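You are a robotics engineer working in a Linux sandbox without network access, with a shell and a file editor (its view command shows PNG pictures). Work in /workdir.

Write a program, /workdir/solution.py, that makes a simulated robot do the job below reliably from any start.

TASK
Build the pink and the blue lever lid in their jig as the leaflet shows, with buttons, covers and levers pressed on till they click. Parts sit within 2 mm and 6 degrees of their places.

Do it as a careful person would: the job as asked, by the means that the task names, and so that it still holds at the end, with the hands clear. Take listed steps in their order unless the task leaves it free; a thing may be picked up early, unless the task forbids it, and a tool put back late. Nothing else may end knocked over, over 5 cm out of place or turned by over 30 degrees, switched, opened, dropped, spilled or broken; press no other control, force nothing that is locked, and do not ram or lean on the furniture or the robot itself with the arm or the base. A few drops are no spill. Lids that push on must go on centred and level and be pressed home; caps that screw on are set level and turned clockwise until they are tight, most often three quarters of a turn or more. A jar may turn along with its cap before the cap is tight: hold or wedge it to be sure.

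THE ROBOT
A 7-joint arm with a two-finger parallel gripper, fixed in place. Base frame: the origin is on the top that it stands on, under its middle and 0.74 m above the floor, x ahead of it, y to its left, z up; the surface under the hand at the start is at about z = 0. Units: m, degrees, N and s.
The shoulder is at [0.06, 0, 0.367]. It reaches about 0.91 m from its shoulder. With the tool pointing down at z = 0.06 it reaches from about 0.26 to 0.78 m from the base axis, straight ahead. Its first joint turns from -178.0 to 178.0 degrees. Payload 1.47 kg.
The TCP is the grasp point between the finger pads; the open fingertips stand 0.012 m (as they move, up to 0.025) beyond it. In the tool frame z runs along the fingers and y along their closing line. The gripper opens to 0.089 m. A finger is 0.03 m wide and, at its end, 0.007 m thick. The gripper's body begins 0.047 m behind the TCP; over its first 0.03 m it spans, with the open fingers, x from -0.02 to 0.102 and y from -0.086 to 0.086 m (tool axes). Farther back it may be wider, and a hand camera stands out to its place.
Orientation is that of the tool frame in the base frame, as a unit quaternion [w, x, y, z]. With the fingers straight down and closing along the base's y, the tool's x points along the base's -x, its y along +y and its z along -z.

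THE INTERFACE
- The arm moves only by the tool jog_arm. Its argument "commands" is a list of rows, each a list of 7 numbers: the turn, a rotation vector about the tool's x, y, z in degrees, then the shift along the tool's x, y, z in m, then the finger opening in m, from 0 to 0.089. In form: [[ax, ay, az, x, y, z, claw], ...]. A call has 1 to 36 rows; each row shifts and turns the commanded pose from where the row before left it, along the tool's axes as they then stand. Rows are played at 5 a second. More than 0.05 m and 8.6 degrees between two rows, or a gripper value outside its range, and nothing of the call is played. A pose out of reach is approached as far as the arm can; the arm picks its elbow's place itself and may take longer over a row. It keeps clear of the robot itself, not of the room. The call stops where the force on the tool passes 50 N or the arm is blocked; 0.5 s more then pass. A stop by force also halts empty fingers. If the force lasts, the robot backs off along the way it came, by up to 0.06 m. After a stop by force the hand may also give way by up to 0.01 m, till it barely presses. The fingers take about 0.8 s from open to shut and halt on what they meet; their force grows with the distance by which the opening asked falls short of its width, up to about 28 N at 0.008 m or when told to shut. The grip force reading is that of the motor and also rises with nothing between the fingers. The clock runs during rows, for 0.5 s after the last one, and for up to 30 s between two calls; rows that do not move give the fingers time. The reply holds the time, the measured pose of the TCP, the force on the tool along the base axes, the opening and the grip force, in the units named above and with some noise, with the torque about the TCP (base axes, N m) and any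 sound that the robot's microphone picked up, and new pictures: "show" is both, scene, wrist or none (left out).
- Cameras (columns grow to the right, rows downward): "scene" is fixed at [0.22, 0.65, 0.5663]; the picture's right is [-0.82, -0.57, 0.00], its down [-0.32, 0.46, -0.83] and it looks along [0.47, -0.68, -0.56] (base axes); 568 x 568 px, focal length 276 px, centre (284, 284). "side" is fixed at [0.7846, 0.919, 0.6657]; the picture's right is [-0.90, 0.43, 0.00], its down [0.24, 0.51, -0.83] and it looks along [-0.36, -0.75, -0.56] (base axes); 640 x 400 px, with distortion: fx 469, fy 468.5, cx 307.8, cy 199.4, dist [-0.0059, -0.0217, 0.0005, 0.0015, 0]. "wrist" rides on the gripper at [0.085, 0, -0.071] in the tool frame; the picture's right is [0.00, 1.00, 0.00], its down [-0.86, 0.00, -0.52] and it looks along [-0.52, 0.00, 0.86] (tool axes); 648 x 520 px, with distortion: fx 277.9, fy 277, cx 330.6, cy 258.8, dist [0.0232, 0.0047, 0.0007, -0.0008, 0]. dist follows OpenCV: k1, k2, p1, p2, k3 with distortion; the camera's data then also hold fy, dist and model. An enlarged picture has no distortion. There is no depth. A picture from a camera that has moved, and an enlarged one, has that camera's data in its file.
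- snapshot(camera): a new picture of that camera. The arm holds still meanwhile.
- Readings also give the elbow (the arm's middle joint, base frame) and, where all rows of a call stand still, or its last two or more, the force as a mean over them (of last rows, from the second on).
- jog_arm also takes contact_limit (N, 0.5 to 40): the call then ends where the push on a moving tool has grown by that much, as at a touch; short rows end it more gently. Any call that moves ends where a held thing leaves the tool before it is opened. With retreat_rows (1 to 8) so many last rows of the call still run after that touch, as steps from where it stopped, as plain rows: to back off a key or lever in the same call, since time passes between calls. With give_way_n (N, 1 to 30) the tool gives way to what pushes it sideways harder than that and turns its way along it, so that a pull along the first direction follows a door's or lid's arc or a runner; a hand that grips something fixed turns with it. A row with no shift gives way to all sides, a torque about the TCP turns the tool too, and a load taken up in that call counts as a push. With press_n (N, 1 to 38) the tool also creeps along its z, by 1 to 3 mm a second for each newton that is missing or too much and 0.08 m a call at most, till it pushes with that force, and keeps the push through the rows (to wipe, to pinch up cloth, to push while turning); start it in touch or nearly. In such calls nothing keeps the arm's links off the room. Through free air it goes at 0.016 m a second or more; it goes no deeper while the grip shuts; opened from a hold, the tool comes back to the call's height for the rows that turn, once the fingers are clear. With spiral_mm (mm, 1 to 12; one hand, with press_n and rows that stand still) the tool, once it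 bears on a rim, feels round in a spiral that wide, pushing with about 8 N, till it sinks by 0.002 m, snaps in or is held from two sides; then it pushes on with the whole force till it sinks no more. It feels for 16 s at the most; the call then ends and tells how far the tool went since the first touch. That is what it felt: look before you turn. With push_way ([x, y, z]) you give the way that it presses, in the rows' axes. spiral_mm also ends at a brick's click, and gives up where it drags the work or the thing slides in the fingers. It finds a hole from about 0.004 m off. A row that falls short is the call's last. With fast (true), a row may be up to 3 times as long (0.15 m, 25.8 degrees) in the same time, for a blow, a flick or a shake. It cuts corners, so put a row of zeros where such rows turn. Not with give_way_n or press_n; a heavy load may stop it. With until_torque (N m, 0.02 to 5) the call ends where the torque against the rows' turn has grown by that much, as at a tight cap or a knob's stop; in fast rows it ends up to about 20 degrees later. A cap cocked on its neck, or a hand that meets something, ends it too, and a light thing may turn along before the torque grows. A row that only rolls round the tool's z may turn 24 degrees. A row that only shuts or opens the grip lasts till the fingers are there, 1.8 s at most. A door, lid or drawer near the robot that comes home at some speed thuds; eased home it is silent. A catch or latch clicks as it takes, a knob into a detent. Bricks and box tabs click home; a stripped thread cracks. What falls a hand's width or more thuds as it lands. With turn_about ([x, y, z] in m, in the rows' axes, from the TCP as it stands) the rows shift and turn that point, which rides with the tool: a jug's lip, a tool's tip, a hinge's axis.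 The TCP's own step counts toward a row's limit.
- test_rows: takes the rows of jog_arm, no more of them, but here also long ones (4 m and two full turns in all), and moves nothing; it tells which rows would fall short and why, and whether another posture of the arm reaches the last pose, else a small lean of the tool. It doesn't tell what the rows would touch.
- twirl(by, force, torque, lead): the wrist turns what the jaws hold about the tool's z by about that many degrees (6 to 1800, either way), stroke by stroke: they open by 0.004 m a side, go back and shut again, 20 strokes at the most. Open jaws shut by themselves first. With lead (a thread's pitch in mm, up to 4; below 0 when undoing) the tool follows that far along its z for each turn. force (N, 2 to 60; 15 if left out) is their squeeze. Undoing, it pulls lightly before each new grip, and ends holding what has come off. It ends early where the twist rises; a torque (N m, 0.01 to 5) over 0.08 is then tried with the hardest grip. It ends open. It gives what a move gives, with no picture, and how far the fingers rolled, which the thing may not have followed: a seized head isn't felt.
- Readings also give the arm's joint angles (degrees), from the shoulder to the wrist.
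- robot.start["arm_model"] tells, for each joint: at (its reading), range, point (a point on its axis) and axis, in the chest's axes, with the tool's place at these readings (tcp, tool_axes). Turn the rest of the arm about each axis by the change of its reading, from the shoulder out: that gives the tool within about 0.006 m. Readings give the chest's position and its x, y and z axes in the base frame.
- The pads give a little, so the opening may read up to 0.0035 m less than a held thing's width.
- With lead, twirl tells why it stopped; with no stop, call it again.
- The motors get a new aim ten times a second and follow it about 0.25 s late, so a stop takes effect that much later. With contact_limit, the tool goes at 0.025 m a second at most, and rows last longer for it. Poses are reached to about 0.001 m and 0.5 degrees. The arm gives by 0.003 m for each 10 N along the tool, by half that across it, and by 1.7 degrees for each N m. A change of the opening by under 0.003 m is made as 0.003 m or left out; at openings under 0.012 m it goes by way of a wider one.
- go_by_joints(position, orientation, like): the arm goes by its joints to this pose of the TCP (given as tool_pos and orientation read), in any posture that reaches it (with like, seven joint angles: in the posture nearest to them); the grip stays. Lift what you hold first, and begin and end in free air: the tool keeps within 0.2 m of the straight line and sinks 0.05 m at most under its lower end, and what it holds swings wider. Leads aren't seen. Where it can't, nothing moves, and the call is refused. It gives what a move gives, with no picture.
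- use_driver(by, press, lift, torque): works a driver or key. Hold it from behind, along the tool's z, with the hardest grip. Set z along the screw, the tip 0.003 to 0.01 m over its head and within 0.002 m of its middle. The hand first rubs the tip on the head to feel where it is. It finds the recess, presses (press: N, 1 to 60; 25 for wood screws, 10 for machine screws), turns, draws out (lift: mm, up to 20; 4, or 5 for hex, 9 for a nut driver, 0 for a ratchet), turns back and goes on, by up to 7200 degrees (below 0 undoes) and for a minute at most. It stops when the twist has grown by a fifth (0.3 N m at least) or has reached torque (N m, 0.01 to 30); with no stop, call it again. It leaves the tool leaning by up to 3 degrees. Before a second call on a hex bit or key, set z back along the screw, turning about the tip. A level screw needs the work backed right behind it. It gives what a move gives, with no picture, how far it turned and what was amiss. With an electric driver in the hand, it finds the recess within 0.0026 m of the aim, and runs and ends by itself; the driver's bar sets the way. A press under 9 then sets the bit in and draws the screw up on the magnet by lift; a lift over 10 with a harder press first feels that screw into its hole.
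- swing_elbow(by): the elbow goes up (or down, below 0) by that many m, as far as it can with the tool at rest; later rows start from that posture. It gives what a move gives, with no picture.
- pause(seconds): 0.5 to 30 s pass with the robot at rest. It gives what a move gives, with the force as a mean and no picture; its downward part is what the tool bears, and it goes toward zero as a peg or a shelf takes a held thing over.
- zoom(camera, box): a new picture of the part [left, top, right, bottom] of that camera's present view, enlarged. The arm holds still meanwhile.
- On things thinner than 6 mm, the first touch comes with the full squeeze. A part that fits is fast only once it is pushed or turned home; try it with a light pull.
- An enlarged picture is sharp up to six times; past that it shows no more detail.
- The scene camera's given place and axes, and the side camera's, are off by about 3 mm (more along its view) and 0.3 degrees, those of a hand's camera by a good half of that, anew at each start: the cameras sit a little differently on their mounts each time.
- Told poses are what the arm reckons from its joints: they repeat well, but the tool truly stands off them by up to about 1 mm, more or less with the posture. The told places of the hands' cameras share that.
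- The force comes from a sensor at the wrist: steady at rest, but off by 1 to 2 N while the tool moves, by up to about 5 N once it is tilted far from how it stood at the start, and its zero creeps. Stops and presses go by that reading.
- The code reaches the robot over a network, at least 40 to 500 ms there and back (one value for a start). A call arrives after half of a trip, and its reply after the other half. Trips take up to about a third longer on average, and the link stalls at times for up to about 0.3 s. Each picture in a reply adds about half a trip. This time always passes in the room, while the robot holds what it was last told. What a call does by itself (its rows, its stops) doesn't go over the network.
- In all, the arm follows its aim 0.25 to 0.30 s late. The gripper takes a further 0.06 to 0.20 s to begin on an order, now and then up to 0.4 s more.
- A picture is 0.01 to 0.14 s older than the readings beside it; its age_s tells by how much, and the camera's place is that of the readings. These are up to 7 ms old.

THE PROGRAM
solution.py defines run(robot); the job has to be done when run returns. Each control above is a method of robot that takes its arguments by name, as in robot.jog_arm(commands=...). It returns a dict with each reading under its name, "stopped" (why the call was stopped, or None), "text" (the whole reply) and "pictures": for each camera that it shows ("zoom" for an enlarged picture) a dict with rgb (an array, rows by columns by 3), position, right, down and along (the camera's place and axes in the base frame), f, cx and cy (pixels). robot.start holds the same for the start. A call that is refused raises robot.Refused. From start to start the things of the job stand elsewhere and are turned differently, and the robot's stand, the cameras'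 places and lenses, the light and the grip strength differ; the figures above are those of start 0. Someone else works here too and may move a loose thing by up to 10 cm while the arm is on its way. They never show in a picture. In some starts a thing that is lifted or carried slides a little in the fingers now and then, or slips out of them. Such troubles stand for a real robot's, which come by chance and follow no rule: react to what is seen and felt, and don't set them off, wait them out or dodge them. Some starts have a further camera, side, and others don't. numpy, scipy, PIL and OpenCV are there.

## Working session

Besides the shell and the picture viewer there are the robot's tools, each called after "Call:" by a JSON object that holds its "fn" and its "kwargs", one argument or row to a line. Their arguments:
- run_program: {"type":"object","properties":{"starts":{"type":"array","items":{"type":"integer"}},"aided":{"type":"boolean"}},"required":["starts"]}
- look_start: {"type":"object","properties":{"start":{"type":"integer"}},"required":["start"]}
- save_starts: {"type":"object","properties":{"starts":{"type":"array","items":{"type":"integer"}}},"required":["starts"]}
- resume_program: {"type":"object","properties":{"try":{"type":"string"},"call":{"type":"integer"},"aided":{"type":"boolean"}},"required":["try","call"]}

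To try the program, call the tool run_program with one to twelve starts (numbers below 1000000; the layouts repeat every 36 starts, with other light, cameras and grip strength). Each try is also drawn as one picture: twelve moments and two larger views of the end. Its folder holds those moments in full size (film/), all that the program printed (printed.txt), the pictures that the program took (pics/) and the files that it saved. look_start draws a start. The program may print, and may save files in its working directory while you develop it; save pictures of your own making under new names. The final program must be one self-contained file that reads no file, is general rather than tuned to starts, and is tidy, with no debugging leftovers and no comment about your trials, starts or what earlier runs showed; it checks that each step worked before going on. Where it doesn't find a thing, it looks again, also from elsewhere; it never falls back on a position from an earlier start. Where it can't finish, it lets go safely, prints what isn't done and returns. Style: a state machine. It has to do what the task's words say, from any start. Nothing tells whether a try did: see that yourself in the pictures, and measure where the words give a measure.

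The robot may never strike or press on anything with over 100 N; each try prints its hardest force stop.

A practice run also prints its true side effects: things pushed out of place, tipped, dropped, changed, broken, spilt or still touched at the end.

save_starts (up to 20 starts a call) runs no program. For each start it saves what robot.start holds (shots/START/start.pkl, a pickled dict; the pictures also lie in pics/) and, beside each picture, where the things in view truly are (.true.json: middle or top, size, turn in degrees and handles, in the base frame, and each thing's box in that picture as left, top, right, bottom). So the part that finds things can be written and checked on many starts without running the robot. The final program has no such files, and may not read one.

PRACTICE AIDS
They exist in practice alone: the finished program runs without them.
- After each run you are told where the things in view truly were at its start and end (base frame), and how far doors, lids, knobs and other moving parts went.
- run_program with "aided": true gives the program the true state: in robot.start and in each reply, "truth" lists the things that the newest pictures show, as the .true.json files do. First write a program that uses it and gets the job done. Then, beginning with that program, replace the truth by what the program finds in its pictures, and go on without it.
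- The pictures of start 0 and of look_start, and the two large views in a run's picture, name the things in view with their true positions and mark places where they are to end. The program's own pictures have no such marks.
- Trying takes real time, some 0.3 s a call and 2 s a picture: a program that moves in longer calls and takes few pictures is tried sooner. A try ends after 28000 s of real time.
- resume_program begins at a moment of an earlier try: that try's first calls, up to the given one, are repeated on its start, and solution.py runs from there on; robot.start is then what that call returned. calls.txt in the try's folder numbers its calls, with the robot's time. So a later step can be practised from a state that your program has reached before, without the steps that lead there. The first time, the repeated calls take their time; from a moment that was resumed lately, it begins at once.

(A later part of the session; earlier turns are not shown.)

```bash
cd /workdir/dev; cat src/f_moving.py src/g_scouting.py
```

```text
# ------------------------------------------------------------------ moving

class Trouble(Exception):
    """A step did not go as it should."""


class NoWay(Trouble):
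    """There is no free way to a pose; nothing has moved."""


class Room:
    """The things that are known to be there: those that stay, and those that lie loose on the bench."""

    def __init__(self):
        self.table = Thing("table", TABLE, SAME, 0)
        self.stand = Thing("stand", STAND, SAME, 4)
        self.fixed = [self.table, self.stand, Thing("pole", POLE, frame((-100, 163, 0)), 5)]
        self.loose = []

    def named(self, name):
        return [thing for thing in self.loose if thing.name == name]

    def screens(self, *but):
        return [thing for thing in self.fixed if thing not in but and thing.name not in ("table", "walls")]

    def clearance(self, balls, but=()):
        """How far the balls are from the things, beyond their margins; 40 at most."""
        points, radii = balls[:, :3], balls[:, 3]
        middle = points.mean(0)
        reach = (norm(points - middle, axis=1) + radii).max()
        least = 40
        for thing in self.fixed + self.loose:
            limit = thing.shape.radius + thing.margin + least
            if thing not in but and norm(thing.middle - middle) < limit + reach:
                local = moved(inverse(thing.pose), points)
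                near = thing.shape.bounds.distance(local) - radii < thing.margin + least
                if near.any():
                    least = min(least, (thing.shape.distance(local[near]) - radii[near]).min() - thing.margin)
        return least


class Pilot:
    """Plans and makes the moves that keep clear of the room. The load is a thing whose pose is that in the hand."""
    TOP = 330

    def __init__(self, arm, room):
        self.arm, self.room = arm, room
        self.load = None

    def hand_clearance(self, pose, gap, but=(), load=None):
        balls = hand_balls(round(gap))
        if load:
            balls = np.vstack([balls, np.c_[load.corners, np.zeros(len(load.shape.corners))]])
        return self.room.clearance(np.c_[moved(pose, balls[:, :3]), balls[:, 3]], but)

    def arm_clearance(self, joints):
        return self.room.clearance(self.arm.chain.balls(joints), [self.room.stand])

    def reaches(self, *poses):
        postures = (self.arm.chain.plain(pose) for pose in poses)
        return all(joints is not None and abs(joints[6]) < 162 and self.arm_clearance(joints) > 3
                   for joints in postures)

    def passable(self, postures, gap, berth):
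        """Whether the way is free; toward its ends the hand may come closer to things than the berth."""
        least = min(0, self.arm_clearance(postures[0]) - 3)
        if any(self.arm_clearance(joints) < least for joints in postures):
            return False
        poses = [self.arm.chain.forward(joints)[0] for joints in postures]
        gone = np.r_[0, np.cumsum(norm(np.diff(place_of(np.array(poses)), axis=0), axis=1))]
        first, last = (self.hand_clearance(pose, gap, load=self.load) - 1.5 for pose in (poses[0], poses[-1]))
        needs = np.minimum(berth, np.minimum(first + 0.1 * gone, last + 0.1 * (gone[-1] - gone)))
        return all(self.hand_clearance(pose, gap, load=self.load) >= need for pose, need in zip(poses, needs))

    def route(self, goal, gap):
        """The lowest way to the goal, as poses that lead up, postures that lead across and poses that lead down."""
        chain, aim = self.arm.chain, self.arm.aim
        ends, step = (polar(aim), polar(goal)), 20 if self.load else 36
        if (abs(ends[1] - ends[0]) < [10, 120, 120, 20, 20, 45]).all():
            postures = chain.follow([aim, *line(aim, goal, 12)], self.arm.joints)
            if postures and self.passable(postures, gap, 12):
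                return line(aim, goal, step), [], []
        level = max(ends[0][2], ends[1][2], 75)
        heights = [*sorted({min(level + rise, max(level, self.TOP)) for rise in (0, 30, 70, 130, 330)}), 150]
        rings = (0, 999), (300, 580), (390, 400), (280, 290)
        for berth, height, ring, leaning in product((12, 2), heights, rings, (True, False)):
            first, last = (from_polar(azimuth, np.clip(radius, *ring), height, *np.array(lean) * leaning, spin)
                           for azimuth, radius, _, *lean, spin in ends)
            up = chain.follow([aim, *sweep(aim, first, 18)], self.arm.joints)
            posture = chain.plain(last) if up else None
            down = posture is not None and chain.follow(sweep(last, goal, 18), posture)
            for stops in chain.crossings(up[-1], posture) if down else ():
                if self.passable(up + between(*stops) + down, gap, berth):
                    return sweep(aim, first, step), stops[1:], sweep(last, goal, step)
        raise NoWay("there is no free way for the arm")

    def travel(self, goal, claw=None):
        """Goes to the goal, with the fingers at this opening."""
        arm = self.arm
        up, across, down = self.route(goal, max(arm.gap, claw or 0))
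        up = [] if claw in (None, arm.claw) and agree(arm.aim, up[-1], 1, 1) else up
        arrived = arm.play(up, claw) and all(arm.take_posture(joints) for joints in across)
        if not (arrived and (agree(arm.aim, goal, 1, 1) or arm.play(down))):
            raise Trouble(f"a move ended early ({arm.stopped})")
        arm.trim()

    def try_travel(self, goal, claw=None):
        """Goes to the goal if there is a way, and tells whether there was."""
        try:
            if not self.reaches(goal):
                return False
            self.travel(goal, claw)
        except NoWay:
            return False
        return True


class Eye:
    """The hand's camera."""

    def __init__(self, robot, arm):
        self.robot, self.arm = robot, arm
        self.plain = View(robot.start["pictures"]["wrist"])
        self.mount = inverse(arm.pose) @ self.plain.pose

    def preview(self, pose):
        """The plain view's geometry with the hand in this pose."""
        self.plain.pose = pose @ self.mount
        return self.plain

    def take(self, window):
        """An enlarged picture of the window, taken at rest."""
        self.arm.rest()
        picture = self.robot.zoom(camera="wrist", box=[int(side) for side in window])["pictures"]["zoom"]
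        hand = Thing("hand", hand_shape(round(self.arm.gap)), self.arm.pose)
        view = View(picture, self.arm.pose @ self.mount, [hand])
        keep(view, self.arm)  #dbg
        return view

    def look(self, points):
        """A picture that just holds the points."""
        plain = self.preview(self.arm.pose)
        pixels = plain.project(points.reshape(-1, 3))
        size = plain.size * np.clip((np.ptp(pixels, axis=0) / plain.size).max(), 1 / 6, 0.98)
        corner = np.clip((pixels.min(0) + pixels.max(0) - size) / 2, 1, plain.size - size - 1)
        return self.take([*corner, *(corner + size)])

    def look_round(self, place, radius):
        return self.look(place + radius * compass(np.arange(0, 360, 30)))
# ---------------------------------------------------------------- scouting

Outlook = namedtuple("Outlook", "pose window shown")
SURE = 0.5  # the weight from which a sighting is trusted


class Scout:
    """Looks over the bench and keeps the room's list of loose things up to date."""
    WINDOWS = {300: (168, 20, 492, 280), 210: (116, 2, 544, 345)}  # by the hand's height

    def __init__(self, pilot, eye, leaflet):
        self.pilot, self.room, self.eye, self.leaflet = pilot, pilot.room, eye, leaflet
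        self.kinds = [JIG_KIND]
        grid = moved(leaflet.pose, np.array(list(product(range(-570, 571, 30), range(-70, 651, 30), [0]))))
        free = (LEAFLET.distance(moved(inverse(leaflet.pose), grid)) > 12) & (STAND.distance(grid + 85 * Z) > 0)
        self.spots = grid[free & (norm(grid - PIVOT, axis=1) < 850)]
        self.safe_spots = self.spots[MID_BENCH.distance(moved(inverse(leaflet.pose), self.spots)) < 0]
        self.outlooks = list(self.find_outlooks())

    def find_outlooks(self):
        azimuths = heading_of(self.spots.mean(0) - PIVOT) + np.arange(-105, 106, 15)
        for azimuth, radius, height, spin in product(azimuths, (230, 300, 380, 470, 560, 650), self.WINDOWS,
                                                     (0, -80, 80, -150, 150)):
            pose, window = from_polar(azimuth, radius, height, 0, 0, spin), self.WINDOWS[height]
            view = self.eye.preview(pose)
            pixels = view.project(self.spots)
            shown = ((pixels > np.add(window[:2], 14)) & (pixels < (window[2] - 14, min(window[3] - 14, 290)))).all(1)
            if shown.any() and self.pilot.hand_clearance(pose, OPEN) > 12:
                shown[shown] = view.shows(self.spots[shown] + 4 * Z, self.room.screens())
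                yield Outlook(pose, window, shown)

    def search(self, found=None, focus=None):
        """Looks from one outlook after another, first round the focus, till found() holds, and tells whether it does.

        With nothing to be found, it looks till it has covered the bench.
        """
        weights = np.ones(len(self.spots))
        if focus is not None:
            weights = 0.03 + np.exp(-norm((self.spots - focus)[:, :2], axis=1) / 90)
        for thing in self.room.loose:  # so that what is seen now counts for more
            thing.weight = min(thing.weight, 1)
        outlooks, pictures, checked = list(self.outlooks), 0, []
        while outlooks and pictures < 24:
            here = polar(self.pilot.arm.aim)
            ways = np.array([polar(outlook.pose) for outlook in outlooks]) - here
            efforts = 1 + 0.01 * abs(ways[:, 0]) + 0.001 * abs(ways[:, 5])
            gains = np.array([weights[outlook.shown].sum() for outlook in outlooks])
            if found() if found else gains.max() < 20:
                break
            outlook = outlooks.pop((gains / efforts).argmax())
            if not self.pilot.try_travel(outlook.pose, OPEN):
                continue
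            pictures += 1
            _, doubts = self.register(self.eye.take(outlook.window))
            weights[outlook.shown] *= 0.02
            for doubt in doubts[:3]:
                known = any(thing.stands_over(doubt) and thing.weight > SURE for thing in self.room.loose)
                if not (known or found and found()) and sum(norm(doubt - place) < 25 for place in checked) < 2:
                    checked.append(doubt)
                    self.register(self.eye.look_round(doubt, 40 + max(kind.shape.radius for kind in self.kinds)))
        return found and found()

    def visit(self, part):
        """Goes to a near outlook that shows as much as may be of the part against the bench."""
        def drawback(pose):
            view = self.eye.preview(pose)
            behind = moved(inverse(self.leaflet.pose), view.on_level(view.project(points), 0))
            shown = view.shows(points, self.room.screens()) & (BENCH.distance(behind) < 0)
            return norm(view.eye - part.middle) - 600 * shown.mean()
        points = moved(part.pose, part.shape.bounds.corners) + 8 * CUBE * (1, 1, 0)
        near = norm(self.spots - part.middle, axis=1).argsort()[:4]
        poses = [outlook.pose for outlook in self.outlooks if outlook.shown[near].any()]
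        if not any(self.pilot.try_travel(pose, OPEN) for pose in sorted(poses, key=drawback)):
            self.room.loose.remove(part)
            raise NoWay("there is no place to look at it from")

    def register(self, view):
        """Takes in what the view shows; gives the things seen and the doubtful places."""
        leaflet, spread = self.leaflet, (7, 5, 0, 0, 0, 0.8)
        found = fit(LEAFLET, leaflet.pose, [view.stencil], spread, self.room.screens(leaflet), axes=leaflet.pose)
        if found.seen * view.bench_scale > 300 and found.support > 0.55:
            leaflet.pose, leaflet.margin = found.pose, 2.5
        screens = self.room.screens()
        clear = bench_pixels(view, screens, leaflet.pose)
        things, doubts = sightings(view, self.kinds, screens, clear)
        known = [old for old in self.room.loose if not self.is_gone(old, view, clear)]
        fresh = []
        for thing in things:
            same = [old for old in known if old.overlaps(thing)]
            if thing.name == "cover" and tilt_of(thing.pose) < 40:
                thing.pose = pointed(thing, view)
            if thing.name == "lever":
                thing.tints = [tint_of(view, thing), *(tint for old in same for tint in old.tints)]
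            if all(thing.weight > 0.7 * old.weight for old in same):
                known = [old for old in known if old not in same]
                fresh.append(thing)
        self.room.loose = known + fresh
        note('  seen', *(f'{t.name} {t.colour} {show(t.pose)} {t.info} w{t.weight:.1f}{"" if t in fresh else " (old)"};' for t in things), 'doubts', *(d[:2].round() for d in doubts))  #dbg
        return things, doubts

    def examine(self, part):
        """The part as a close look from here shows it, or None."""
        self.room.loose.remove(part)
        view = self.eye.look_round(part.middle, part.shape.radius + 38)
        things = [thing for thing in self.register(view)[0] if thing in self.room.loose
                  and (thing.name, thing.colour) == (part.name, part.colour)]
        found = min(things, key=lambda thing: norm(thing.middle - part.middle), default=None) or self.follow(part, view)
        if found:
            found.examined, found.weight = True, max(found.weight, 1)
            found.tints += part.tints * found.stands_over(part.middle)
            if found.overlaps(part) and abs(tilt_of(found.pose) - tilt_of(part.pose)) > 45:
                found.rivals.append(lying(part.shape, turn_of(part.pose), 0, found.middle))
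            if found.name == "lever" or found.rivals or abs(tilt_of(found.pose) - 90) < 5:
                self.look_again(found, view)
        return found

    def follow(self, part, view):
        """The part where its edges show near its last place, though its colour does not; or None."""
        found = fit(part.shape, part.pose, [view], (2, 2, 0, 0, 0, 3), self.room.screens())
        note('  follow', show(found.pose), '%.2f' % found.support)  #dbg
        part = replace(part, pose=found.pose, tints=[], rivals=[])
        mistaken = [thing for thing in self.room.loose if thing.overlaps(part)]
        if found.support < (0.45 if mistaken else 0.35):
            return None
        self.room.loose = [part, *(thing for thing in self.room.loose if thing not in mistaken)]
        return part

    def look_again(self, part, view):
        """Settles with a second view, from the side, how a part lies."""
        def parallax(pose):
            return min(15, norm(swing(unit(view.eye - part.middle), unit(self.eye.preview(pose).eye - part.middle))))
        start, is_lever = self.pilot.arm.aim, part.name == "lever"
        across = unit(np.cross(part.pose[:3, 0], Z)) if is_lever else start[:3, 1]
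        poses = [frame(across * side + Z * rise) @ start for rise in (10, 40, 70) for side in (70, -70, 45, -45)]
        poses = [pose for pose in poses if self.eye.preview(pose).frames(part.corners).all()]
        poses.sort(key=parallax, reverse=True)
        if any(self.pilot.hand_clearance(pose, self.pilot.arm.gap) > 10 and self.pilot.try_travel(pose)
               for pose in poses):
            views = [view, self.eye.look_round(part.middle, part.shape.radius + 25)]
            if part.name == "spring":
                part.pose = fit_spring(part, views, self.room.screens(), self.leaflet.pose)
            else:
                part.pose = (fit_lever if is_lever else fit_lie)(part, views, self.room.screens())
            self.pilot.travel(start)

    @staticmethod
    def is_gone(thing, view, clear):
        """Whether the view shows bare bench where the thing was."""
        if not view.frames(thing.corners).all():
            return False
        pixels = view.silhouette([thing])
        return clear[pixels].mean() > 0.7 and view.covered[pixels & clear].mean() < 0.15
```

```bash
cd /workdir/dev; cat src/h_holding.py
```

```text
# ----------------------------------------------------------------- holding

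# Where the pads take a part, its width there, how far the fingertips reach below that point, and the closing lines,
# all in the part's axes. A part is built in with its first grip; the others are for moving it or turning it over.
# A grip is of no use for turning a part over that is more askew in the hand than the limit. Pads and part give by
# so much at most.
Grip = namedtuple("Grip", "centre width reach lines cost limit give", defaults=[180, 3.8])
ALL_ROUND = range(0, 360, 10)
RADII = compass(ALL_ROUND)
DIAGONALS = unit(np.vstack([RADII + Z, RADII - Z]))
GRIPS = {"valve": [Grip(34 * Z, 7, 10, RADII, 0), Grip(41 * Z, 7, 5, RADII, 8),
                   Grip(1.6 * Z, 35, 3, RADII, 12, give=7)],
         "seal": [Grip(7.5 * Z, 14, 3, RADII, 0, 135), Grip(1.5 * Z, 34, 8, RADII, 8, 135, 22)],
         "stopper": [Grip(18 * Z, 51, 6, RADII, 0)],
         "spring": [Grip(10 * Z, 12.5, 4, RADII, 0), Grip(8 * Z, 16.5, 3, (Z, -Z), 10),
                    Grip(8 * Z, 19, 3, DIAGONALS, 14)],
         "button": [Grip(5.5 * Z, 14, 3, RADII, 0), Grip(5.5 * Z, 11, 3, (Z, -Z), 8),
                    Grip(5.5 * Z, 17.2, 3, DIAGONALS, 14)],
         "cover": [Grip(15 * Z, 60, 5, RADII[abs(RADII[:, 1]) > 0.7], 0)],
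         "lever": [Grip(4.6 * Z - 27 * X, 17.8, 2.2, (Y, -Y), 0, 100), Grip(2 * Z + 8.3 * X, 3.2, 0.5, (Z, -Z), 0),
                   Grip(2 * Z + 8.3 * X, 14, 2, (Y, -Y), 9, 100), Grip(2 * Z, 65.8, 5, (X, -X), 14)]}
HOVER = 60
# The rounds in which holds are sought: the usual ones, those between them, those near an edge of the pads, and
# those with the camera just over the bench. Each has a turn of the closing lines, the hand's leans and the part's
# inset on the pads.
LEANS = np.array([0, 14, -14, 28, -28, 40, 50, 56])
ROUNDS = [*((skew, np.minimum(LEANS + skew * np.sign(LEANS), 57), None) for skew in (0, 5, -2.5, 2.5)),
          *((skew, (4, -4), inset) for inset in (8, 22, 3.5, 26.5) for skew in (0, 5)),
          (0, (20, -20), 26.5), (0, (-35, -38), None)]

# The hand's pose on the part, the part's pose in the hand, and the opening with which the fingers come down.
Hold = namedtuple("Hold", "pose held grip opening cost")
# The hand's lean and roll as it sets a part down, and the tilt at which the part will lie, if that can be told.
Turnover = namedtuple("Turnover", "lean roll tilt cost")


def hand_turn(heading, lean, roll=0):
    """The hand pointing down with its closing line along the heading; a lean above zero lifts the camera."""
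    return turned(Z, heading + 90) @ turned(X, 180 + roll) @ turned(Y, lean)


def hand_at(point, heading, lean, gap, reach, inset=None):
    """The pose in which the pads meet at the point, their lowest corner by the reach below and the inset beside it."""
    sine, cosine = np.sin(np.radians(abs(lean))), np.cos(np.radians(lean))
    inset = inset or (min(15, reach / 2 / sine) if lean else 15)
    pad = (np.sign(lean) * (inset - 15), 0, fingertip(gap) - (reach - inset * sine) / cosine)
    return frame(point) @ hand_turn(heading, lean) @ frame(np.negative(pad))


def askew(held):
    """By how much a part's axis is off that of the hand."""
    return 180 - tilt_of(held)


@lru_cache(None)
def hand_leans(gap):
    """The leans in which a part can be set down; for each the way up in the hand's axes and its lowest height."""
    leans, balls = np.arange(-50, 56), hand_balls(gap)
    ups = np.array([hand_turn(0, lean)[2, :3] for lean in leans])
    return leans, ups, (balls[:, :3] @ ups.T - balls[:, 3:]).min(0) - 1


def turnover(part, held, gap):
    """How to set a part that rolls down so that it drops and rocks little, and comes to lie as upright as may be."""
    leans, ups, lowest = hand_leans(round(gap))
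    drops = ((moved(held, part.shape.corners) @ ups.T).min(0) - lowest).clip(0)
    tilts, lies = np.degrees(np.arccos((ups @ held[:3, 2]).clip(-1, 1))), np.array(KINDS[part.name].lies)[:, 1]
    ends = lies[abs(tilts[:, None] - lies).argmin(1)]
    costs = drops + np.minimum((tilts - ends) ** 2 / 64, 25) + ends ** 2 / 400 + abs(leans) / 1000
    if part.name == "seal":  # stood on its rim, it tips toward its hub
        costs += 3 * (tilts - 76).clip(0)
    return Turnover(leans[costs.argmin()], 0, ends[costs.argmin()], costs.min())


def flat_turnover(held):
    """The same for a flat part. If it is held by its faces, it is stood on its edge and tipped toward its back."""
    if abs(held[1, 2]) > 0.7:
        return Turnover(np.degrees(np.arctan(held[2, 0] / held[0, 0])), -40 * np.sign(held[1, 2]), None, 0)
    upright = np.degrees(np.arctan2(held[0, 2], -held[2, 2]))
    lean = np.clip(upright, -50 if upright < -85 else -33, 55)
    return Turnover(lean, 0, 0 if abs(lean - upright) < 20 else None, 0)


def is_roomy(pose):
    """Whether the wrist is far enough from the shoulder for small moves to all sides."""
    return norm(moved(pose, WRIST) - SHOULDER) > 232


class Planner:
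    """Chooses how to take parts and how to put them down."""

    def __init__(self, pilot):
        self.pilot, self.room = pilot, pilot.room

    def wrist_effort(self, pose):
        """The cost of turning the hand from where it is to this pose, and of coming near the end of its spin."""
        spin, aim = spin_of(pose), self.pilot.arm.aim
        return abs(spin - spin_of(aim)) / 90 + abs(pose[2, 0] - aim[2, 0]) + max(0, abs(spin) - 120) / 40

    def rough_holds(self, part, shunned, skew, leans, inset):
        """The ways to take the part, heeding nothing else in the room."""
        lies = [part.pose]
        if part.name == "spring" and tilt_of(part.pose) > 45:  # either of its ends may become its top
            lies.append(end_for_end(SPRING, part.pose))
        for grip, lie in product(GRIPS[part.name], lies):
            centre = moved(lie, grip.centre)
            for axis in grip.lines @ (lie @ turned(Z, skew * (len(grip.lines) > 2)))[:3, :3].T:
                if abs(axis[2]) > (0.13 if KINDS[part.name].is_round else 0.55):
                    continue
                levelled = frame(centre, swing(axis, unit(axis * (1, 1, 0)))) @ frame(-centre) @ lie
                for lean, (spare, rise) in product(leans, ((14, 0), (7, 0), (7, 2))):
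                    slant = (inset or 0) * np.sin(np.radians(abs(lean)))  # of the fingertips, over the inset
                    reach = min(grip.reach + slant, centre[2] - 2)
                    pose = hand_at(centre + Z * rise, heading_of(axis), lean, grip.width, reach, inset)
                    if slant > max(reach - rise, 0) or norm(moved(pose, WRIST) - SHOULDER) > 722:
                        continue
                    held = inverse(pose) @ levelled
                    cost = (0.1 * abs(lean) + 0.2 * askew(held) + (14 - spare) / 3 + rise + self.wrist_effort(pose)
                            + grip.cost + 25 * (askew(held) > grip.limit)
                            + 14 * sum(agree(pose, bad, 25, 25) for bad in shunned))
                    if KINDS[part.name].rolls and tilt_of(part.pose) > 45:
                        cost += turnover(part, held, grip.width).cost
                    yield Hold(pose, held, grip, grip.width + spare, cost)

    def clearance(self, hold, part, but):
        """The least clearance of the hand on its way down to the part."""
        pads = moved(inverse(hold.held), hand_balls(round(hold.opening))[:, :3])
        fingers = moved(inverse(hold.held), hand_balls(round(hold.grip.width) + 3)[:, :3])
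        if min(part.shape.distance(pads).min(), part.shape.distance(fingers).min()) < 0.3:
            return -1
        but = [part, self.room.table, *but]
        least = self.pilot.hand_clearance(hold.pose, hold.grip.width, but)
        for back in (0, 20, 40, HOVER):
            if least > 0:
                least = min(least, self.pilot.hand_clearance(backed(hold.pose, back), hold.opening, but))
        return least

    def holds(self, part, shunned=(), but=()):
        """The free holds within the arm's reach, the best first. A tight fit adds to a hold's cost."""
        for ways in ROUNDS:
            rough, waiting = sorted(self.rough_holds(part, shunned, *ways), key=lambda hold: -hold.cost), []
            while rough or waiting:
                if waiting and not (rough and rough[-1].cost < waiting[-1].cost):
                    hold = waiting.pop()
                    if self.pilot.reaches(hold.pose, backed(hold.pose, HOVER)):
                        yield hold
                else:
                    hold = rough.pop()
                    clearance = self.clearance(hold, part, but)
                    if clearance > 0:
                        waiting.append(hold._replace(cost=hold.cost + max(0, 6 - clearance)))
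                        waiting.sort(key=lambda hold: -hold.cost)

    def placing(self, name, held, seat):
        """The seat, turned about its axis for a round part, to which the hand can bring the part, or None."""
        gap = GRIPS[name][0].width + 7
        seats = [seat @ turned(Z, spin) for spin in (ALL_ROUND if KINDS[name].is_round else [0])]
        for seat in sorted(seats, key=lambda seat: self.wrist_effort(seat @ inverse(held))):
            poses = [raised(seat @ inverse(held), by) for by in (1, 25, 55)]
            if (all(is_roomy(pose) and self.pilot.hand_clearance(pose, gap) > 0 for pose in poses)
                    and self.pilot.reaches(*poses)):
                return seat
        return None

    def plan(self, part, seat, shunned, keen):
        """A hold, and whether it lets the part go straight to its seat; else it has to be set down and taken anew.

        When keen, an awkward hold that leads to the seat is preferred to setting the part down.
        """
        best, tried = None, []
        for hold in self.holds(part, shunned):
            best = best or hold
            if seat is None or hold.cost > best.cost + (16 if keen else 7):
                break
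            if hold.grip is GRIPS[part.name][0] and askew(hold.held) < (36 if keen else 20):
                key = hold.held[:3, 2] if KINDS[part.name].is_round else hold.held[:3, :3]
                if not any(np.allclose(key, old, atol=0.02) for old in tried):
                    tried.append(key)
                    if self.placing(part.name, hold.held, seat) is not None:
                        return hold, True
        return best, False

    def pressing(self, part, point):
        """The pose for the shut fingers to press this point of the part; under load they slide outward a little."""
        spot = moved(part.pose, point) - 2 * compass(heading_of(part.middle - PIVOT))
        headings = ALL_ROUND if KINDS[part.name].is_round else heading_of(part.pose[:3, 0]) + np.array([0, 180])
        for lean in (0, 8, 16, 24):
            poses = [hand_at(spot, heading, sign * lean, 0, 0) for heading in headings for sign in (1, -1)]
            for pose in sorted(poses, key=self.wrist_effort):
                if is_roomy(pose) and self.pilot.reaches(pose, raised(pose, 35)):
                    return pose
        raise NoWay("the hand cannot get at it to press it")

    def blocker(self, part):
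        """A loose part without which this one could be taken, or None."""
        near = [thing for thing in self.room.loose if thing is not part and thing.name in GRIPS
                and norm(thing.middle - part.middle) < 150]
        near.sort(key=lambda thing: norm(thing.middle - part.middle))
        return next((thing for thing in near if next(self.holds(part, but=[thing]), None)), None)

    def resting(self, load, gap, spots, seat):
        """The pose in which to set the load down: if it may be, one from where it goes to its seat or turns upright."""
        way = turnover(load, load.pose, gap) if KINDS[load.name].rolls else flat_turnover(load.pose)
        note('  way', way)  #dbg
        poses = []
        for pose in islice(self.restings(load, gap, spots, way), 24):
            if seat is None or way.tilt is None:
                return pose
            put = replace(load, pose=pose @ load.pose)
            lie, axis = (Y * way.tilt, put.pose[:3, 2]) if way.tilt else (KINDS[put.name].lies[0], put.pose[:3, 0])
            put.pose = lying(put.shape, lie, heading_of(axis), put.middle)
            hold, direct = self.plan(put, seat, (), True)
            if direct or way.tilt and hold and turnover(put, hold.held, hold.grip.width).tilt < way.tilt:
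                return pose
            poses.append(pose)
        if not poses:
            raise Trouble("there is no room to set it down")
        return poses[0]

    def restings(self, load, gap, spots, way):
        """Poses that set the load on a free spot in this way."""
        spots, balls = spots[abs(norm(spots - PIVOT, axis=1) - 450) < 150], hand_balls(round(gap))
        aim, but, used = self.pilot.arm.aim, [self.room.table], []
        for spot in sorted(spots, key=lambda spot: norm(spot - place_of(aim))):
            ball = np.array([[*(spot + 10 * Z), load.shape.radius + 40]])
            if any(norm(spot - old) <= 70 for old in used) or self.room.clearance(ball, but) <= 0:
                continue
            used.append(spot)
            for spin in sorted((-90, 90, -45, 45), key=lambda spin: (-abs(spin), abs(spin - spin_of(aim)))):
                turn = hand_turn(heading_of(spot - PIVOT) + spin - 90, way.lean, way.roll)
                hand_low = (moved(turn, balls[:, :3])[:, 2] - balls[:, 3]).min() - 1
                low = min(moved(turn, load.corners)[:, 2].min(), hand_low)
                pose = frame((spot - moved(turn, load.middle)) * (1, 1, 0) - Z * low) @ turn
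                ends = pose, backed(pose, HOVER)
                if all(self.pilot.hand_clearance(end, gap + 12, but) > 8 for end in ends) and self.pilot.reaches(*ends):
                    yield pose
```

```bash
cd /workdir/dev; cat src/i_job.py
```

```text
# --------------------------------------------------------------------- job

# The heights are those of the part's origin over the bench: where it sits in the end, where it is looked at in the
# hand, where it is still free, the most that counts as in, and the lowest that the hand takes it. The part is lined up
# with its base, and tried with one shift after another. A part that clicks is pressed at a point of its top.
Stage = namedtuple("Stage", "part base seat hover free inside lowest force shifts pressed_at")
ROUND_ABOUT = [0 * X, 0 * X, *1.2 * compass(np.arange(0, 720, 144))]
SIDE_TO_SIDE = [(x, y, 0) for y in (0, 0, 0.6, -0.6, 1.1, -1.1) for x in (-1.1, -0.4)]
STAGES = (Stage("valve", "jig", 12, 42, 30, 15.5, 9, 6, ROUND_ABOUT, None),
          Stage("seal", "valve", 16.3, 72, 62, 22, 14, 10, ROUND_ABOUT, None),
          Stage("stopper", "jig", 20, 72, 62, 23, 17, 6, ROUND_ABOUT, None),
          Stage("spring", "stopper", 33.3, 72, 64, 45, 39, 4, ROUND_ABOUT[:2], None),
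          Stage("button", "stopper", 50, 72, 62, 54, 47, 5, ROUND_ABOUT, (0, 0, 11)),
          Stage("cover", "stopper", 38.5, 72, 52, 42, 36, 6, ROUND_ABOUT, (0, 0, 26.8)),
          Stage("lever", "cover", 61.2, 84, 74, 63.8, 59, 2, SIDE_TO_SIDE, (27, 0, 3.6)))
HOOK = np.array([31, 0, -3])
NESTS = {"pink": 55, "blue": -55}
LEVER_SHIFT = -20.1


class Job:
    """The state machine. Each state does its share and gives the next state, or raises a Trouble."""
    PATIENCE = 7

    def __init__(self, robot):
        self.robot = robot
        self.arm, self.room = Arm(robot), Room()
        self.pilot, self.eye = Pilot(self.arm, self.room), Eye(robot, self.arm)
        self.planner = Planner(self.pilot)
        self.pictures = list(robot.start["pictures"].values())
        self.steps = list(product(STAGES, NESTS))
        self.built = {colour: {} for colour in NESTS}
        self.scout = self.jig = self.part = self.hold = self.last_place = None
        self.is_needed = self.direct = False
        self.troubles = self.attempts = self.set_downs = self.presses = self.clicks_before = 0
        self.shunned = []

    def run(self, state):
        while state:
            note('STATE', state.__name__, *((self.stage.part, self.colour) if self.steps else ()), '%.0f s' % (_tm.time() - _T0), 'call', self.robot.n)  #dbg
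            snap(self, state)  #dbg
            try:
                state = state()
            except Exception as trouble:
                print(f"{self.step_name}: {trouble}")
                note('TROUBLE', trouble, '' if isinstance(trouble, Trouble) else __import__('traceback').format_exc())  #dbg
                self.troubles += 1
                state = self.recover if self.troubles < self.PATIENCE else self.give_up

    # What the present step is about

    @property
    def stage(self):
        return self.steps[0][0]

    @property
    def colour(self):
        return self.steps[0][1]

    @property
    def step_name(self):
        if self.last_place is None:
            return "first look"
        return f"{self.stage.part} of the {self.colour} lid" if self.steps else "last look"

    @property
    def base(self):
        return self.built[self.colour].get(self.stage.base, self.jig)

    def nest(self, colour):
        """The nest's x is the way of the cover's pointer, away from the labels."""
        return self.jig.pose @ frame(X * NESTS[colour], Z * -90)

    def skew(self, pose, colour):
        """By how much a cover or lever is turned in its nest."""
        return wrapped(heading_of(pose[:3, 0]) - heading_of(self.nest(colour)[:3, 0]))

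    def seat(self):
        """Where the part belongs."""
        nest = self.nest(self.colour)
        place = place_of(nest if self.base is self.jig else self.base.pose) * (1, 1, 0) + Z * self.stage.seat
        if self.stage.part == "lever":
            return frame(place, Z * heading_of(self.base.pose[:3, 0])) @ frame(X * LEVER_SHIFT)
        return frame(place, Z * heading_of(nest[:3, 0]))

    def lookalikes(self):
        """The loose things of the kind and colour that the present step needs."""
        parts = self.room.named(self.stage.part)
        return [part for part in parts if part.colour == self.colour or part.colour not in NESTS]

    def candidates(self):
        """The well seen parts that would do for the present step. The pink lid has the darker lever."""
        parts = [part for part in self.lookalikes() if part.weight > SURE]
        if self.stage.part == "lever":
            wanted = 2 if self.colour == "pink" else 1
            parts = sorted(parts, key=lambda lever: -lever.weight)[:wanted]
            return [min(parts, key=lambda lever: np.mean(lever.tints))] if len(parts) == wanted else []
        return sorted(parts, key=lambda part: norm(part.middle - self.jig.middle))

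    def glimpsed(self):
        """The likeliest of the badly seen things that might do for the present step, or None."""
        parts = [part for part in self.lookalikes() if part.weight <= SURE]
        return max(parts, key=lambda part: part.weight, default=None)

    def neighbour(self):
        """Another well seen part right beside the place where the needed one last was, or None."""
        reach = KINDS[self.stage.part].shape.radius
        near = [thing for thing in self.room.loose if thing.name in GRIPS and thing.weight > SURE
                and norm(thing.middle - self.last_place) < thing.shape.radius + reach]
        return next((thing for thing in near if thing not in self.lookalikes()), None)

    def goal(self):
        """The part's pose at the end of the hand's way; from there it drops to its seat."""
        return raised(self.seat(), max(0, self.stage.lowest - self.stage.seat))

    def is_holding(self):
        return self.pilot.load is not None and self.arm.gap > 1

    def holds_well(self):
        return self.is_holding() and -2 < self.hold.grip.width - self.arm.gap < self.hold.grip.give

    def check_grip(self):
        if not self.holds_well():
            raise Trouble("it slipped out of the fingers")

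    # Getting to know the room

    def find_bench(self):
        """Finds the leaflet, which stands at the back of the bench."""
        found = find_leaflet([View(picture) for picture in self.pictures])
        note('leaflet', show(found.pose), found.support)  #dbg
        if found.support < 0.3 - 0.03 * self.troubles:
            raise Trouble("the leaflet is nowhere to be seen")
        leaflet = Thing("leaflet", LEAFLET, found.pose, 8)
        self.room.fixed += [leaflet, Thing("walls", WALLS, found.pose, 10)]
        self.scout = Scout(self.pilot, self.eye, leaflet)
        return self.find_jig

    def look_about(self):
        """Turns the hand on the spot and takes new pictures."""
        self.arm.take_posture(np.r_[self.arm.joints[:6], (0, 70, -70)[self.troubles % 3]])
        self.pictures = [self.robot.snapshot(camera=name)["pictures"][name] for name in self.robot.start["pictures"]]
        return self.find_bench

    def look_down(self, jig, spin):
        """A view of the jig from above with this spin of the hand, or None."""
        azimuth = heading_of(jig.middle - PIVOT)
        over = frame(jig.middle + 170 * Z) @ hand_turn(azimuth + spin - 90, 0) @ frame(-20 * X)
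        poses = [frame(out * compass(azimuth)) @ over for out in (0, 25, 50, -25)]
        if any(is_roomy(pose) and self.pilot.try_travel(pose, OPEN) for pose in poses):
            return self.eye.look(np.vstack([jig.corners + 8 * CUBE[:, None], jig.corners[None] + 30 * Z]))
        return None

    def find_jig(self):
        """Finds the jig, and from looks at it from several sides also how the camera sits on the hand."""
        self.room.loose = []
        if not self.scout.search(lambda: self.room.named("jig"), self.scout.spots.mean(0)):
            raise Trouble("the jig is nowhere to be seen")
        jig = max(self.room.loose, key=lambda thing: thing.weight)
        side = np.sign(spin_of(self.arm.aim)) or 1
        views = [view for spin in (110, 0, -110) if (view := self.look_down(jig, side * spin))]
        if len(views) < 2:
            raise Trouble("there is no place to look at the jig from")
        pose = max((jig.pose, jig.pose @ frame(10 * Y, 180 * Z)), key=lambda pose: label_contrast(pose, views))
        mounts = [view.pose for view in views]
        found = fit(JIG, pose, views, (4, 4, 0, 0, 0, 2), mount_spread=(2, 2, 3, 0.25, 0.25, 0.25))
        note('jig', show(found.pose), found.support, label_contrast(found.pose, views), show(inverse(mounts[0]) @ views[0].pose))  #dbg
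        if found.support < 0.3 or label_contrast(found.pose, views) < 0.1:
            raise Trouble("that is not the jig")
        self.eye.mount = self.eye.mount @ inverse(mounts[0]) @ views[0].pose
        self.jig = Thing("jig", JIG, found.pose, 0.8)
        self.room.fixed.append(self.jig)
        self.room.loose, self.scout.kinds = [], list(KINDS.values())
        return self.survey

    def survey(self):
        self.scout.search()
        self.last_place = self.jig.middle
        return self.choose

    # Taking a part

    def choose(self):
        """Picks the part for this step, or else what is in its way or what it may be leaning on."""
        if self.troubles >= 2 and self.plan(self.neighbour()):
            return self.approach
        if not (self.candidates() or self.glimpsed()):
            self.scout.search(self.candidates, self.last_place)
        parts = self.candidates()
        if not parts:
            self.part = self.glimpsed()
            if self.part:
                return self.inspect
            self.troubles += 1
            raise Trouble("it is nowhere to be seen")
        if any(self.plan(part) for part in parts):
            return self.approach
        self.part = next((part for part in parts if not part.examined), None)
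        if self.part:
            return self.inspect
        if any(self.plan(self.planner.blocker(part)) for part in parts):
            return self.approach
        self.last_place, self.shunned = parts[0].middle, []
        self.room.loose.remove(parts[0])
        raise Trouble("the hand cannot get at it")

    def plan(self, part):
        """Chooses a hold on the part, and tells whether there is one."""
        if part is None:
            return False
        self.part = part
        self.is_needed = part in self.candidates()
        if self.is_needed:
            self.last_place = part.middle
        goal = self.goal() if self.is_needed else None
        self.hold, self.direct = self.planner.plan(part, goal, self.shunned, self.set_downs > 0)
        if self.hold:  #dbg
            note('plan', self.part.name, show(self.part.pose), polar(self.hold.pose), 'open', self.hold.opening, 'cost %.1f' % self.hold.cost, self.direct)  #dbg
        return self.hold is not None

    def inspect(self):
        """Takes a closer look at a part that was badly seen or seems to be out of the hand's reach."""
        self.last_place = self.part.middle
        self.scout.visit(self.part)
        if self.scout.examine(self.part) is None:
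            raise Trouble("it is not where it seemed to be")
        return self.choose

    def approach(self):
        """Hovers over the part and looks at it, and again if what it sees calls for another hold."""
        for _ in range(4):
            hover = backed(self.hold.pose, HOVER)
            if not (self.pilot.try_travel(hover, self.hold.opening) and agree(self.arm.pose, hover, 5, 5)):
                raise Trouble("there is no free way to it")
            part = self.scout.examine(self.part)
            if part is None:
                raise Trouble("it is no longer where it was")
            if not self.plan(part):
                return self.choose
            if agree(self.arm.aim, backed(self.hold.pose, HOVER), 14, 16):
                break
        return self.grasp

    def grasp(self):
        arm, hold, part = self.arm, self.hold, self.part
        self.pilot.travel(backed(hold.pose, HOVER), hold.opening)
        touched = arm.feel(hold.pose, 5, 6)
        short = norm(place_of(arm.pose - hold.pose))
        if touched and self.shunned and 1.5 < short < 6:  # early once more: the bench is higher than the arm reckons
            hold = hold._replace(pose=raised(hold.pose, short + 1.5))
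            arm.go(hold.pose)
        elif short > (1.5 if touched else 3):
            self.shunned.append(hold.pose @ turned(Z, 180))
            arm.go(backed(arm.aim, HOVER))
            raise Trouble("the fingers met something on their way down")
        arm.grip(0)
        held = inverse(arm.pose) @ hold.pose @ hold.held
        self.pilot.load = replace(part, pose=frame(Y * (hold.held - held)[1, 3]) @ held, examined=False)
        note('grasped', arm.gap, show(inverse(hold.pose) @ arm.pose))  #dbg
        if not self.holds_well():
            self.pilot.load = None
            arm.grip(hold.opening)
            arm.go(backed(arm.aim, HOVER))
            raise Trouble("the fingers did not close on it")
        self.room.loose.remove(part)
        self.attempts = 0
        if not arm.go(backed(hold.pose, HOVER)):
            raise Trouble(f"a move ended early ({arm.stopped})")
        self.check_grip()
        return self.carry if self.direct else self.set_down

    def set_down(self):
        """Stands the held part on a free spot of the bench, from where it can be taken in a better way."""
        arm, load, width = self.arm, self.pilot.load, self.hold.grip.width
        spots = self.scout.safe_spots
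        if self.is_needed:
            pose = self.planner.resting(load, width, spots, self.goal())
            self.last_place = place_of(pose)
        else:
            pose = self.planner.resting(load, width, spots[norm(spots - self.last_place, axis=1) > 120], None)
        self.pilot.travel(backed(pose, 40))
        arm.feel(backed(pose, -2), 3, 6)
        if not self.is_holding():
            raise Trouble("it slipped out of the fingers")
        arm.grip(max(width, arm.gap) + 12)
        load.pose, self.pilot.load = arm.pose @ load.pose, None
        self.room.loose.append(load)
        arm.go(backed(arm.aim, HOVER))
        if arm.aim[2, 0] < -0.3:  # the camera is too low for a good look
            self.scout.visit(load)
        self.scout.examine(load)
        self.set_downs += 1
        if self.set_downs > 6:
            raise Trouble("it cannot be taken in a way that leads to its seat")
        return self.choose

    # Building it in

    def carry(self):
        """Brings the part over its seat; the lever to one side of it, where it does not hide the cover."""
        load = self.pilot.load
        seat = self.planner.placing(load.name, load.pose, self.goal())
        if seat is None:
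            return self.set_down
        hover = raised(seat @ inverse(load.pose), self.stage.hover - seat[2, 3])
        inward = -np.sign(NESTS[self.colour]) * self.jig.pose[:3, 0]
        poses = [frame(inward * aside) @ hover for aside in ((44, -44, 0) if load.name == "lever" else (0,))]
        if not any(is_roomy(pose) and self.pilot.try_travel(pose) for pose in poses):
            self.pilot.travel(hover)
        return self.line_up

    def line_up(self):
        """Measures the held part and its base in one picture."""
        arm, load, base = self.arm, self.pilot.load, self.base
        held = replace(load, pose=arm.pose @ load.pose)
        nest = place_of(self.seat()) * (1, 1, 0) + 33 * compass(np.arange(0, 360, 30))
        around = (held.corners + 4 * CUBE[:, None]).reshape(-1, 3)
        under = base.corners if base.name == "cover" else np.vstack([nest + 20 * Z, nest + Z * self.stage.seat])
        view = self.eye.look(np.vstack([around, under]))
        self.check_grip()
        found = fit_held(held, view, arm.pose, self.hold.grip.centre)
        note('held', (moved(inverse(arm.pose) @ found.pose, self.hold.grip.centre) - moved(load.pose, self.hold.grip.centre)).round(1), turn_of(inverse(arm.pose) @ found.pose @ inverse(load.pose)), '%.2f' % found.support)  #dbg
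        if found.support < 0.17:
            raise Trouble("it has shifted in the fingers")
        held.pose, load.pose = found.pose, inverse(arm.pose) @ found.pose
        if load.name == "cover" and pointed(held, view) is not held.pose:
            load.pose = load.pose @ turned(Z, 180)
            raise Trouble("it is held back to front")
        turn = 2.5 * (base.name == "cover")
        seen = fit(base.shape, base.pose, [view], (0.8, 0.8, 0, 0, 0, turn), [held, *self.room.screens(base)])
        note('base', base.name, (place_of(seen.pose) - place_of(base.pose)).round(1), turn_of(inverse(base.pose) @ seen.pose), '%.2f' % seen.support)  #dbg
        if seen.support > 0.25:
            base.pose = seen.pose
        return self.insert

    def insert(self):
        """Lowers the part by feel. Where it stalls on a rim, it is lined up anew and tried a little to the side."""
        arm, stage, load = self.arm, self.stage, self.pilot.load
        seat = self.seat() @ frame(stage.shifts[self.attempts])
        if KINDS[load.name].is_round:
            held = arm.pose @ load.pose
            seat = frame(place_of(seat), swing(held[:3, 2], Z)) @ frame(turn=turn_of(held))
        lead, tip = (HOOK, frame(HOOK, 8 * Y) @ frame(-HOOK)) if load.name == "lever" else (0 * Z, SAME)
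        start = raised(seat @ tip @ inverse(load.pose), stage.free - stage.seat)
        self.clicks_before = arm.clicks
        if not arm.go(start):
            raise Trouble(f"a move ended early ({arm.stopped})")
        arm.centre(start, 0.4, moved(load.pose, lead))
        if load.name == "lever":
            self.hook_in(load.pose @ inverse(tip) @ inverse(load.pose))
        else:
            self.push_in()
        note('insert', self.attempts, 'height %.1f' % self.height(), 'off', show(inverse(self.seat()) @ arm.pose @ load.pose))  #dbg
        self.check_grip()
        if self.height() < stage.inside:
            return self.straighten if load.name == "lever" else self.release
        arm.go(raised(arm.aim, stage.hover - self.height()))
        self.attempts += 1
        if self.attempts == len(stage.shifts):
            raise Trouble("it does not go in")
        return self.carry

    def height(self, point=(0, 0, 0)):
        """How high this point of the held part is."""
        return moved(self.arm.pose @ self.pilot.load.pose, point)[2]

    def lower(self, height, point=(0, 0, 0)):
        self.arm.feel(raised(self.arm.aim, height - self.height(point)), self.stage.force)

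    def push_in(self):
        stage = self.stage
        self.lower(stage.lowest)
        if self.height() > stage.inside and stage.part != "spring":
            note('rub at %.1f' % self.height())  #dbg
            self.arm.rub(2, 1.2)
            self.lower(stage.lowest)

    def hook_in(self, levelling):
        """Dips the tipped lever's hook into the slot. Laid level from there, the lever turns the slot into line."""
        hooked = self.stage.seat + HOOK[2] + 1
        self.lower(hooked, HOOK)
        note('hook at %.1f' % (self.height(HOOK) - hooked), (moved(inverse(self.seat()) @ self.arm.pose @ self.pilot.load.pose, HOOK) - HOOK).round(1))  #dbg
        if self.height(HOOK) < hooked + 3.5:
            self.arm.feel(self.arm.aim @ levelling, 6, 2)
            self.lower(self.stage.lowest)

    def straighten(self):
        """Turns a cover that has come askew back into line, by the lever that lies in its slot."""
        arm, cover = self.arm, self.base
        axis, turn = place_of(cover.pose), self.skew(cover.pose, self.colour)
        if abs(turn) > 1.5:
            arm.feel(frame(axis, -turn * Z) @ frame(-axis) @ arm.aim, 10, 2)
            cover.pose = frame(axis, Z * heading_of((arm.pose @ self.pilot.load.pose)[:3, 0]))
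            note('straightened', turn, self.skew(cover.pose, self.colour), arm.stopped, arm.force)  #dbg
        return self.release

    def release(self):
        """Lets go, and sees whether the part sits in its place."""
        arm, load, stage = self.arm, self.pilot.load, self.stage
        arm.grip(self.hold.grip.width + 7)
        self.pilot.load = None
        arm.go(raised(arm.aim, 50))
        seat = self.seat()
        self.part = Thing(load.name, load.shape, seat, 0.8, load.colour)
        self.last_place = self.part.middle
        view = self.eye.look(self.part.corners + 12 * CUBE[:, None])
        flat = not KINDS[load.name].is_round
        tip = 4 if load.name == "lever" else 0.5
        found = fit(load.shape, seat, [view], (1, 1, 0.5, 0.5, tip, 2 * flat), self.room.screens(), axes=seat)
        note('seated', show(inverse(seat) @ found.pose), '%.2f %d' % found[1:])  #dbg
        if found.support < 0.15:
            raise Trouble("it is not in its place")
        self.part.pose = frame(place_of(found.pose) * (1, 1, 0) + Z * stage.seat, Z * heading_of(found.pose[:3, 0]))
        self.built[self.colour][load.name] = self.part
        self.room.fixed.append(self.part)
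        return self.press if stage.pressed_at and arm.clicks == self.clicks_before else self.next_step

    def press(self):
        """Presses with the shut fingers, harder and harder, till the part clicks; each time a little elsewhere."""
        arm, part = self.arm, self.part
        touch = self.planner.pressing(part, self.stage.pressed_at + 1.5 * ROUND_ABOUT[1 + self.presses % 6])
        self.pilot.travel(raised(touch, 20), 0)
        arm.centre(touch, 0.8)
        idle = arm.force
        arm.feel(raised(arm.aim, -26), 3)
        most = min(35 + 4 * self.presses, 45)
        self.presses += 1
        for _ in range(18):
            push = arm.force - idle
            step = frame((0.12 * push[0], 0.12 * push[1], -1.3))  # giving way to the side keeps the push straight
            if arm.clicks > self.clicks_before or push[2] > most or not arm.play([step @ arm.aim]):
                break
        note('pressed', arm.clicks - self.clicks_before, 'force %.1f' % (arm.force[2] - idle[2]), show(inverse(touch) @ arm.pose)[:3])  #dbg
        arm.go(raised(touch, 35))
        if arm.clicks == self.clicks_before:
            raise Trouble("it did not click")
        return self.next_step

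    def next_step(self):
        self.steps.pop(0)
        self.troubles = self.set_downs = self.presses = 0
        self.shunned = []
        return self.choose if self.steps else self.finish

    # Ending, and getting out of trouble

    def finish(self):
        """Draws the hand clear and looks whether covers and levers still are as they belong."""
        self.pilot.travel(raised(self.arm.aim, 60), OPEN)
        spin = np.clip(spin_of(self.arm.aim), -110, 110)
        views = [view for turn in (spin, spin - 70 * (np.sign(spin) or 1)) if (view := self.look_down(self.jig, turn))]
        amiss = []
        for colour, name in product(NESTS, ("cover", "lever")):
            part = self.built[colour][name]
            found = fit(part.shape, part.pose, views, (1, 1, 0, 0, 0, 2), self.room.screens(part))
            note('last', colour, name, show(inverse(self.nest(colour)) @ found.pose), '%.2f' % found.support)  #dbg
            if found.support < 0.15 or abs(self.skew(found.pose, colour)) > 6:
                amiss.append(f"{name} of the {colour} lid")
        print("Not seen in its place: " + ", ".join(amiss) if amiss else "Both lids are built.")

    def recover(self):
        """Finds out how things stand and goes on from there."""
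        arm = self.arm
        arm.rest()
        if self.jig is None:
            return self.find_jig if self.scout else self.look_about
        if self.last_place is None:
            return self.survey
        if not self.steps:
            return self.finish
        if self.stage.part in self.built[self.colour]:
            return self.press
        if self.is_holding():
            return self.set_down
        if self.pilot.load:
            self.pilot.load, self.last_place = None, place_of(arm.pose)
        elif self.hold:
            self.shunned.append(self.hold.pose)
        return self.choose

    def give_up(self):
        """Puts down what the hand holds, draws the hand clear and tells what is left."""
        try:
            if self.is_holding():
                self.set_down()
            self.pilot.travel(raised(self.arm.aim, 60))
        except Exception as trouble:
            print(f"Letting go: {trouble}")
        print("Not done:", ", ".join(f"{stage.part} of the {colour} lid" for stage, colour in self.steps))


def run(robot):
    job = Job(robot)
    job.run(job.find_bench)
```

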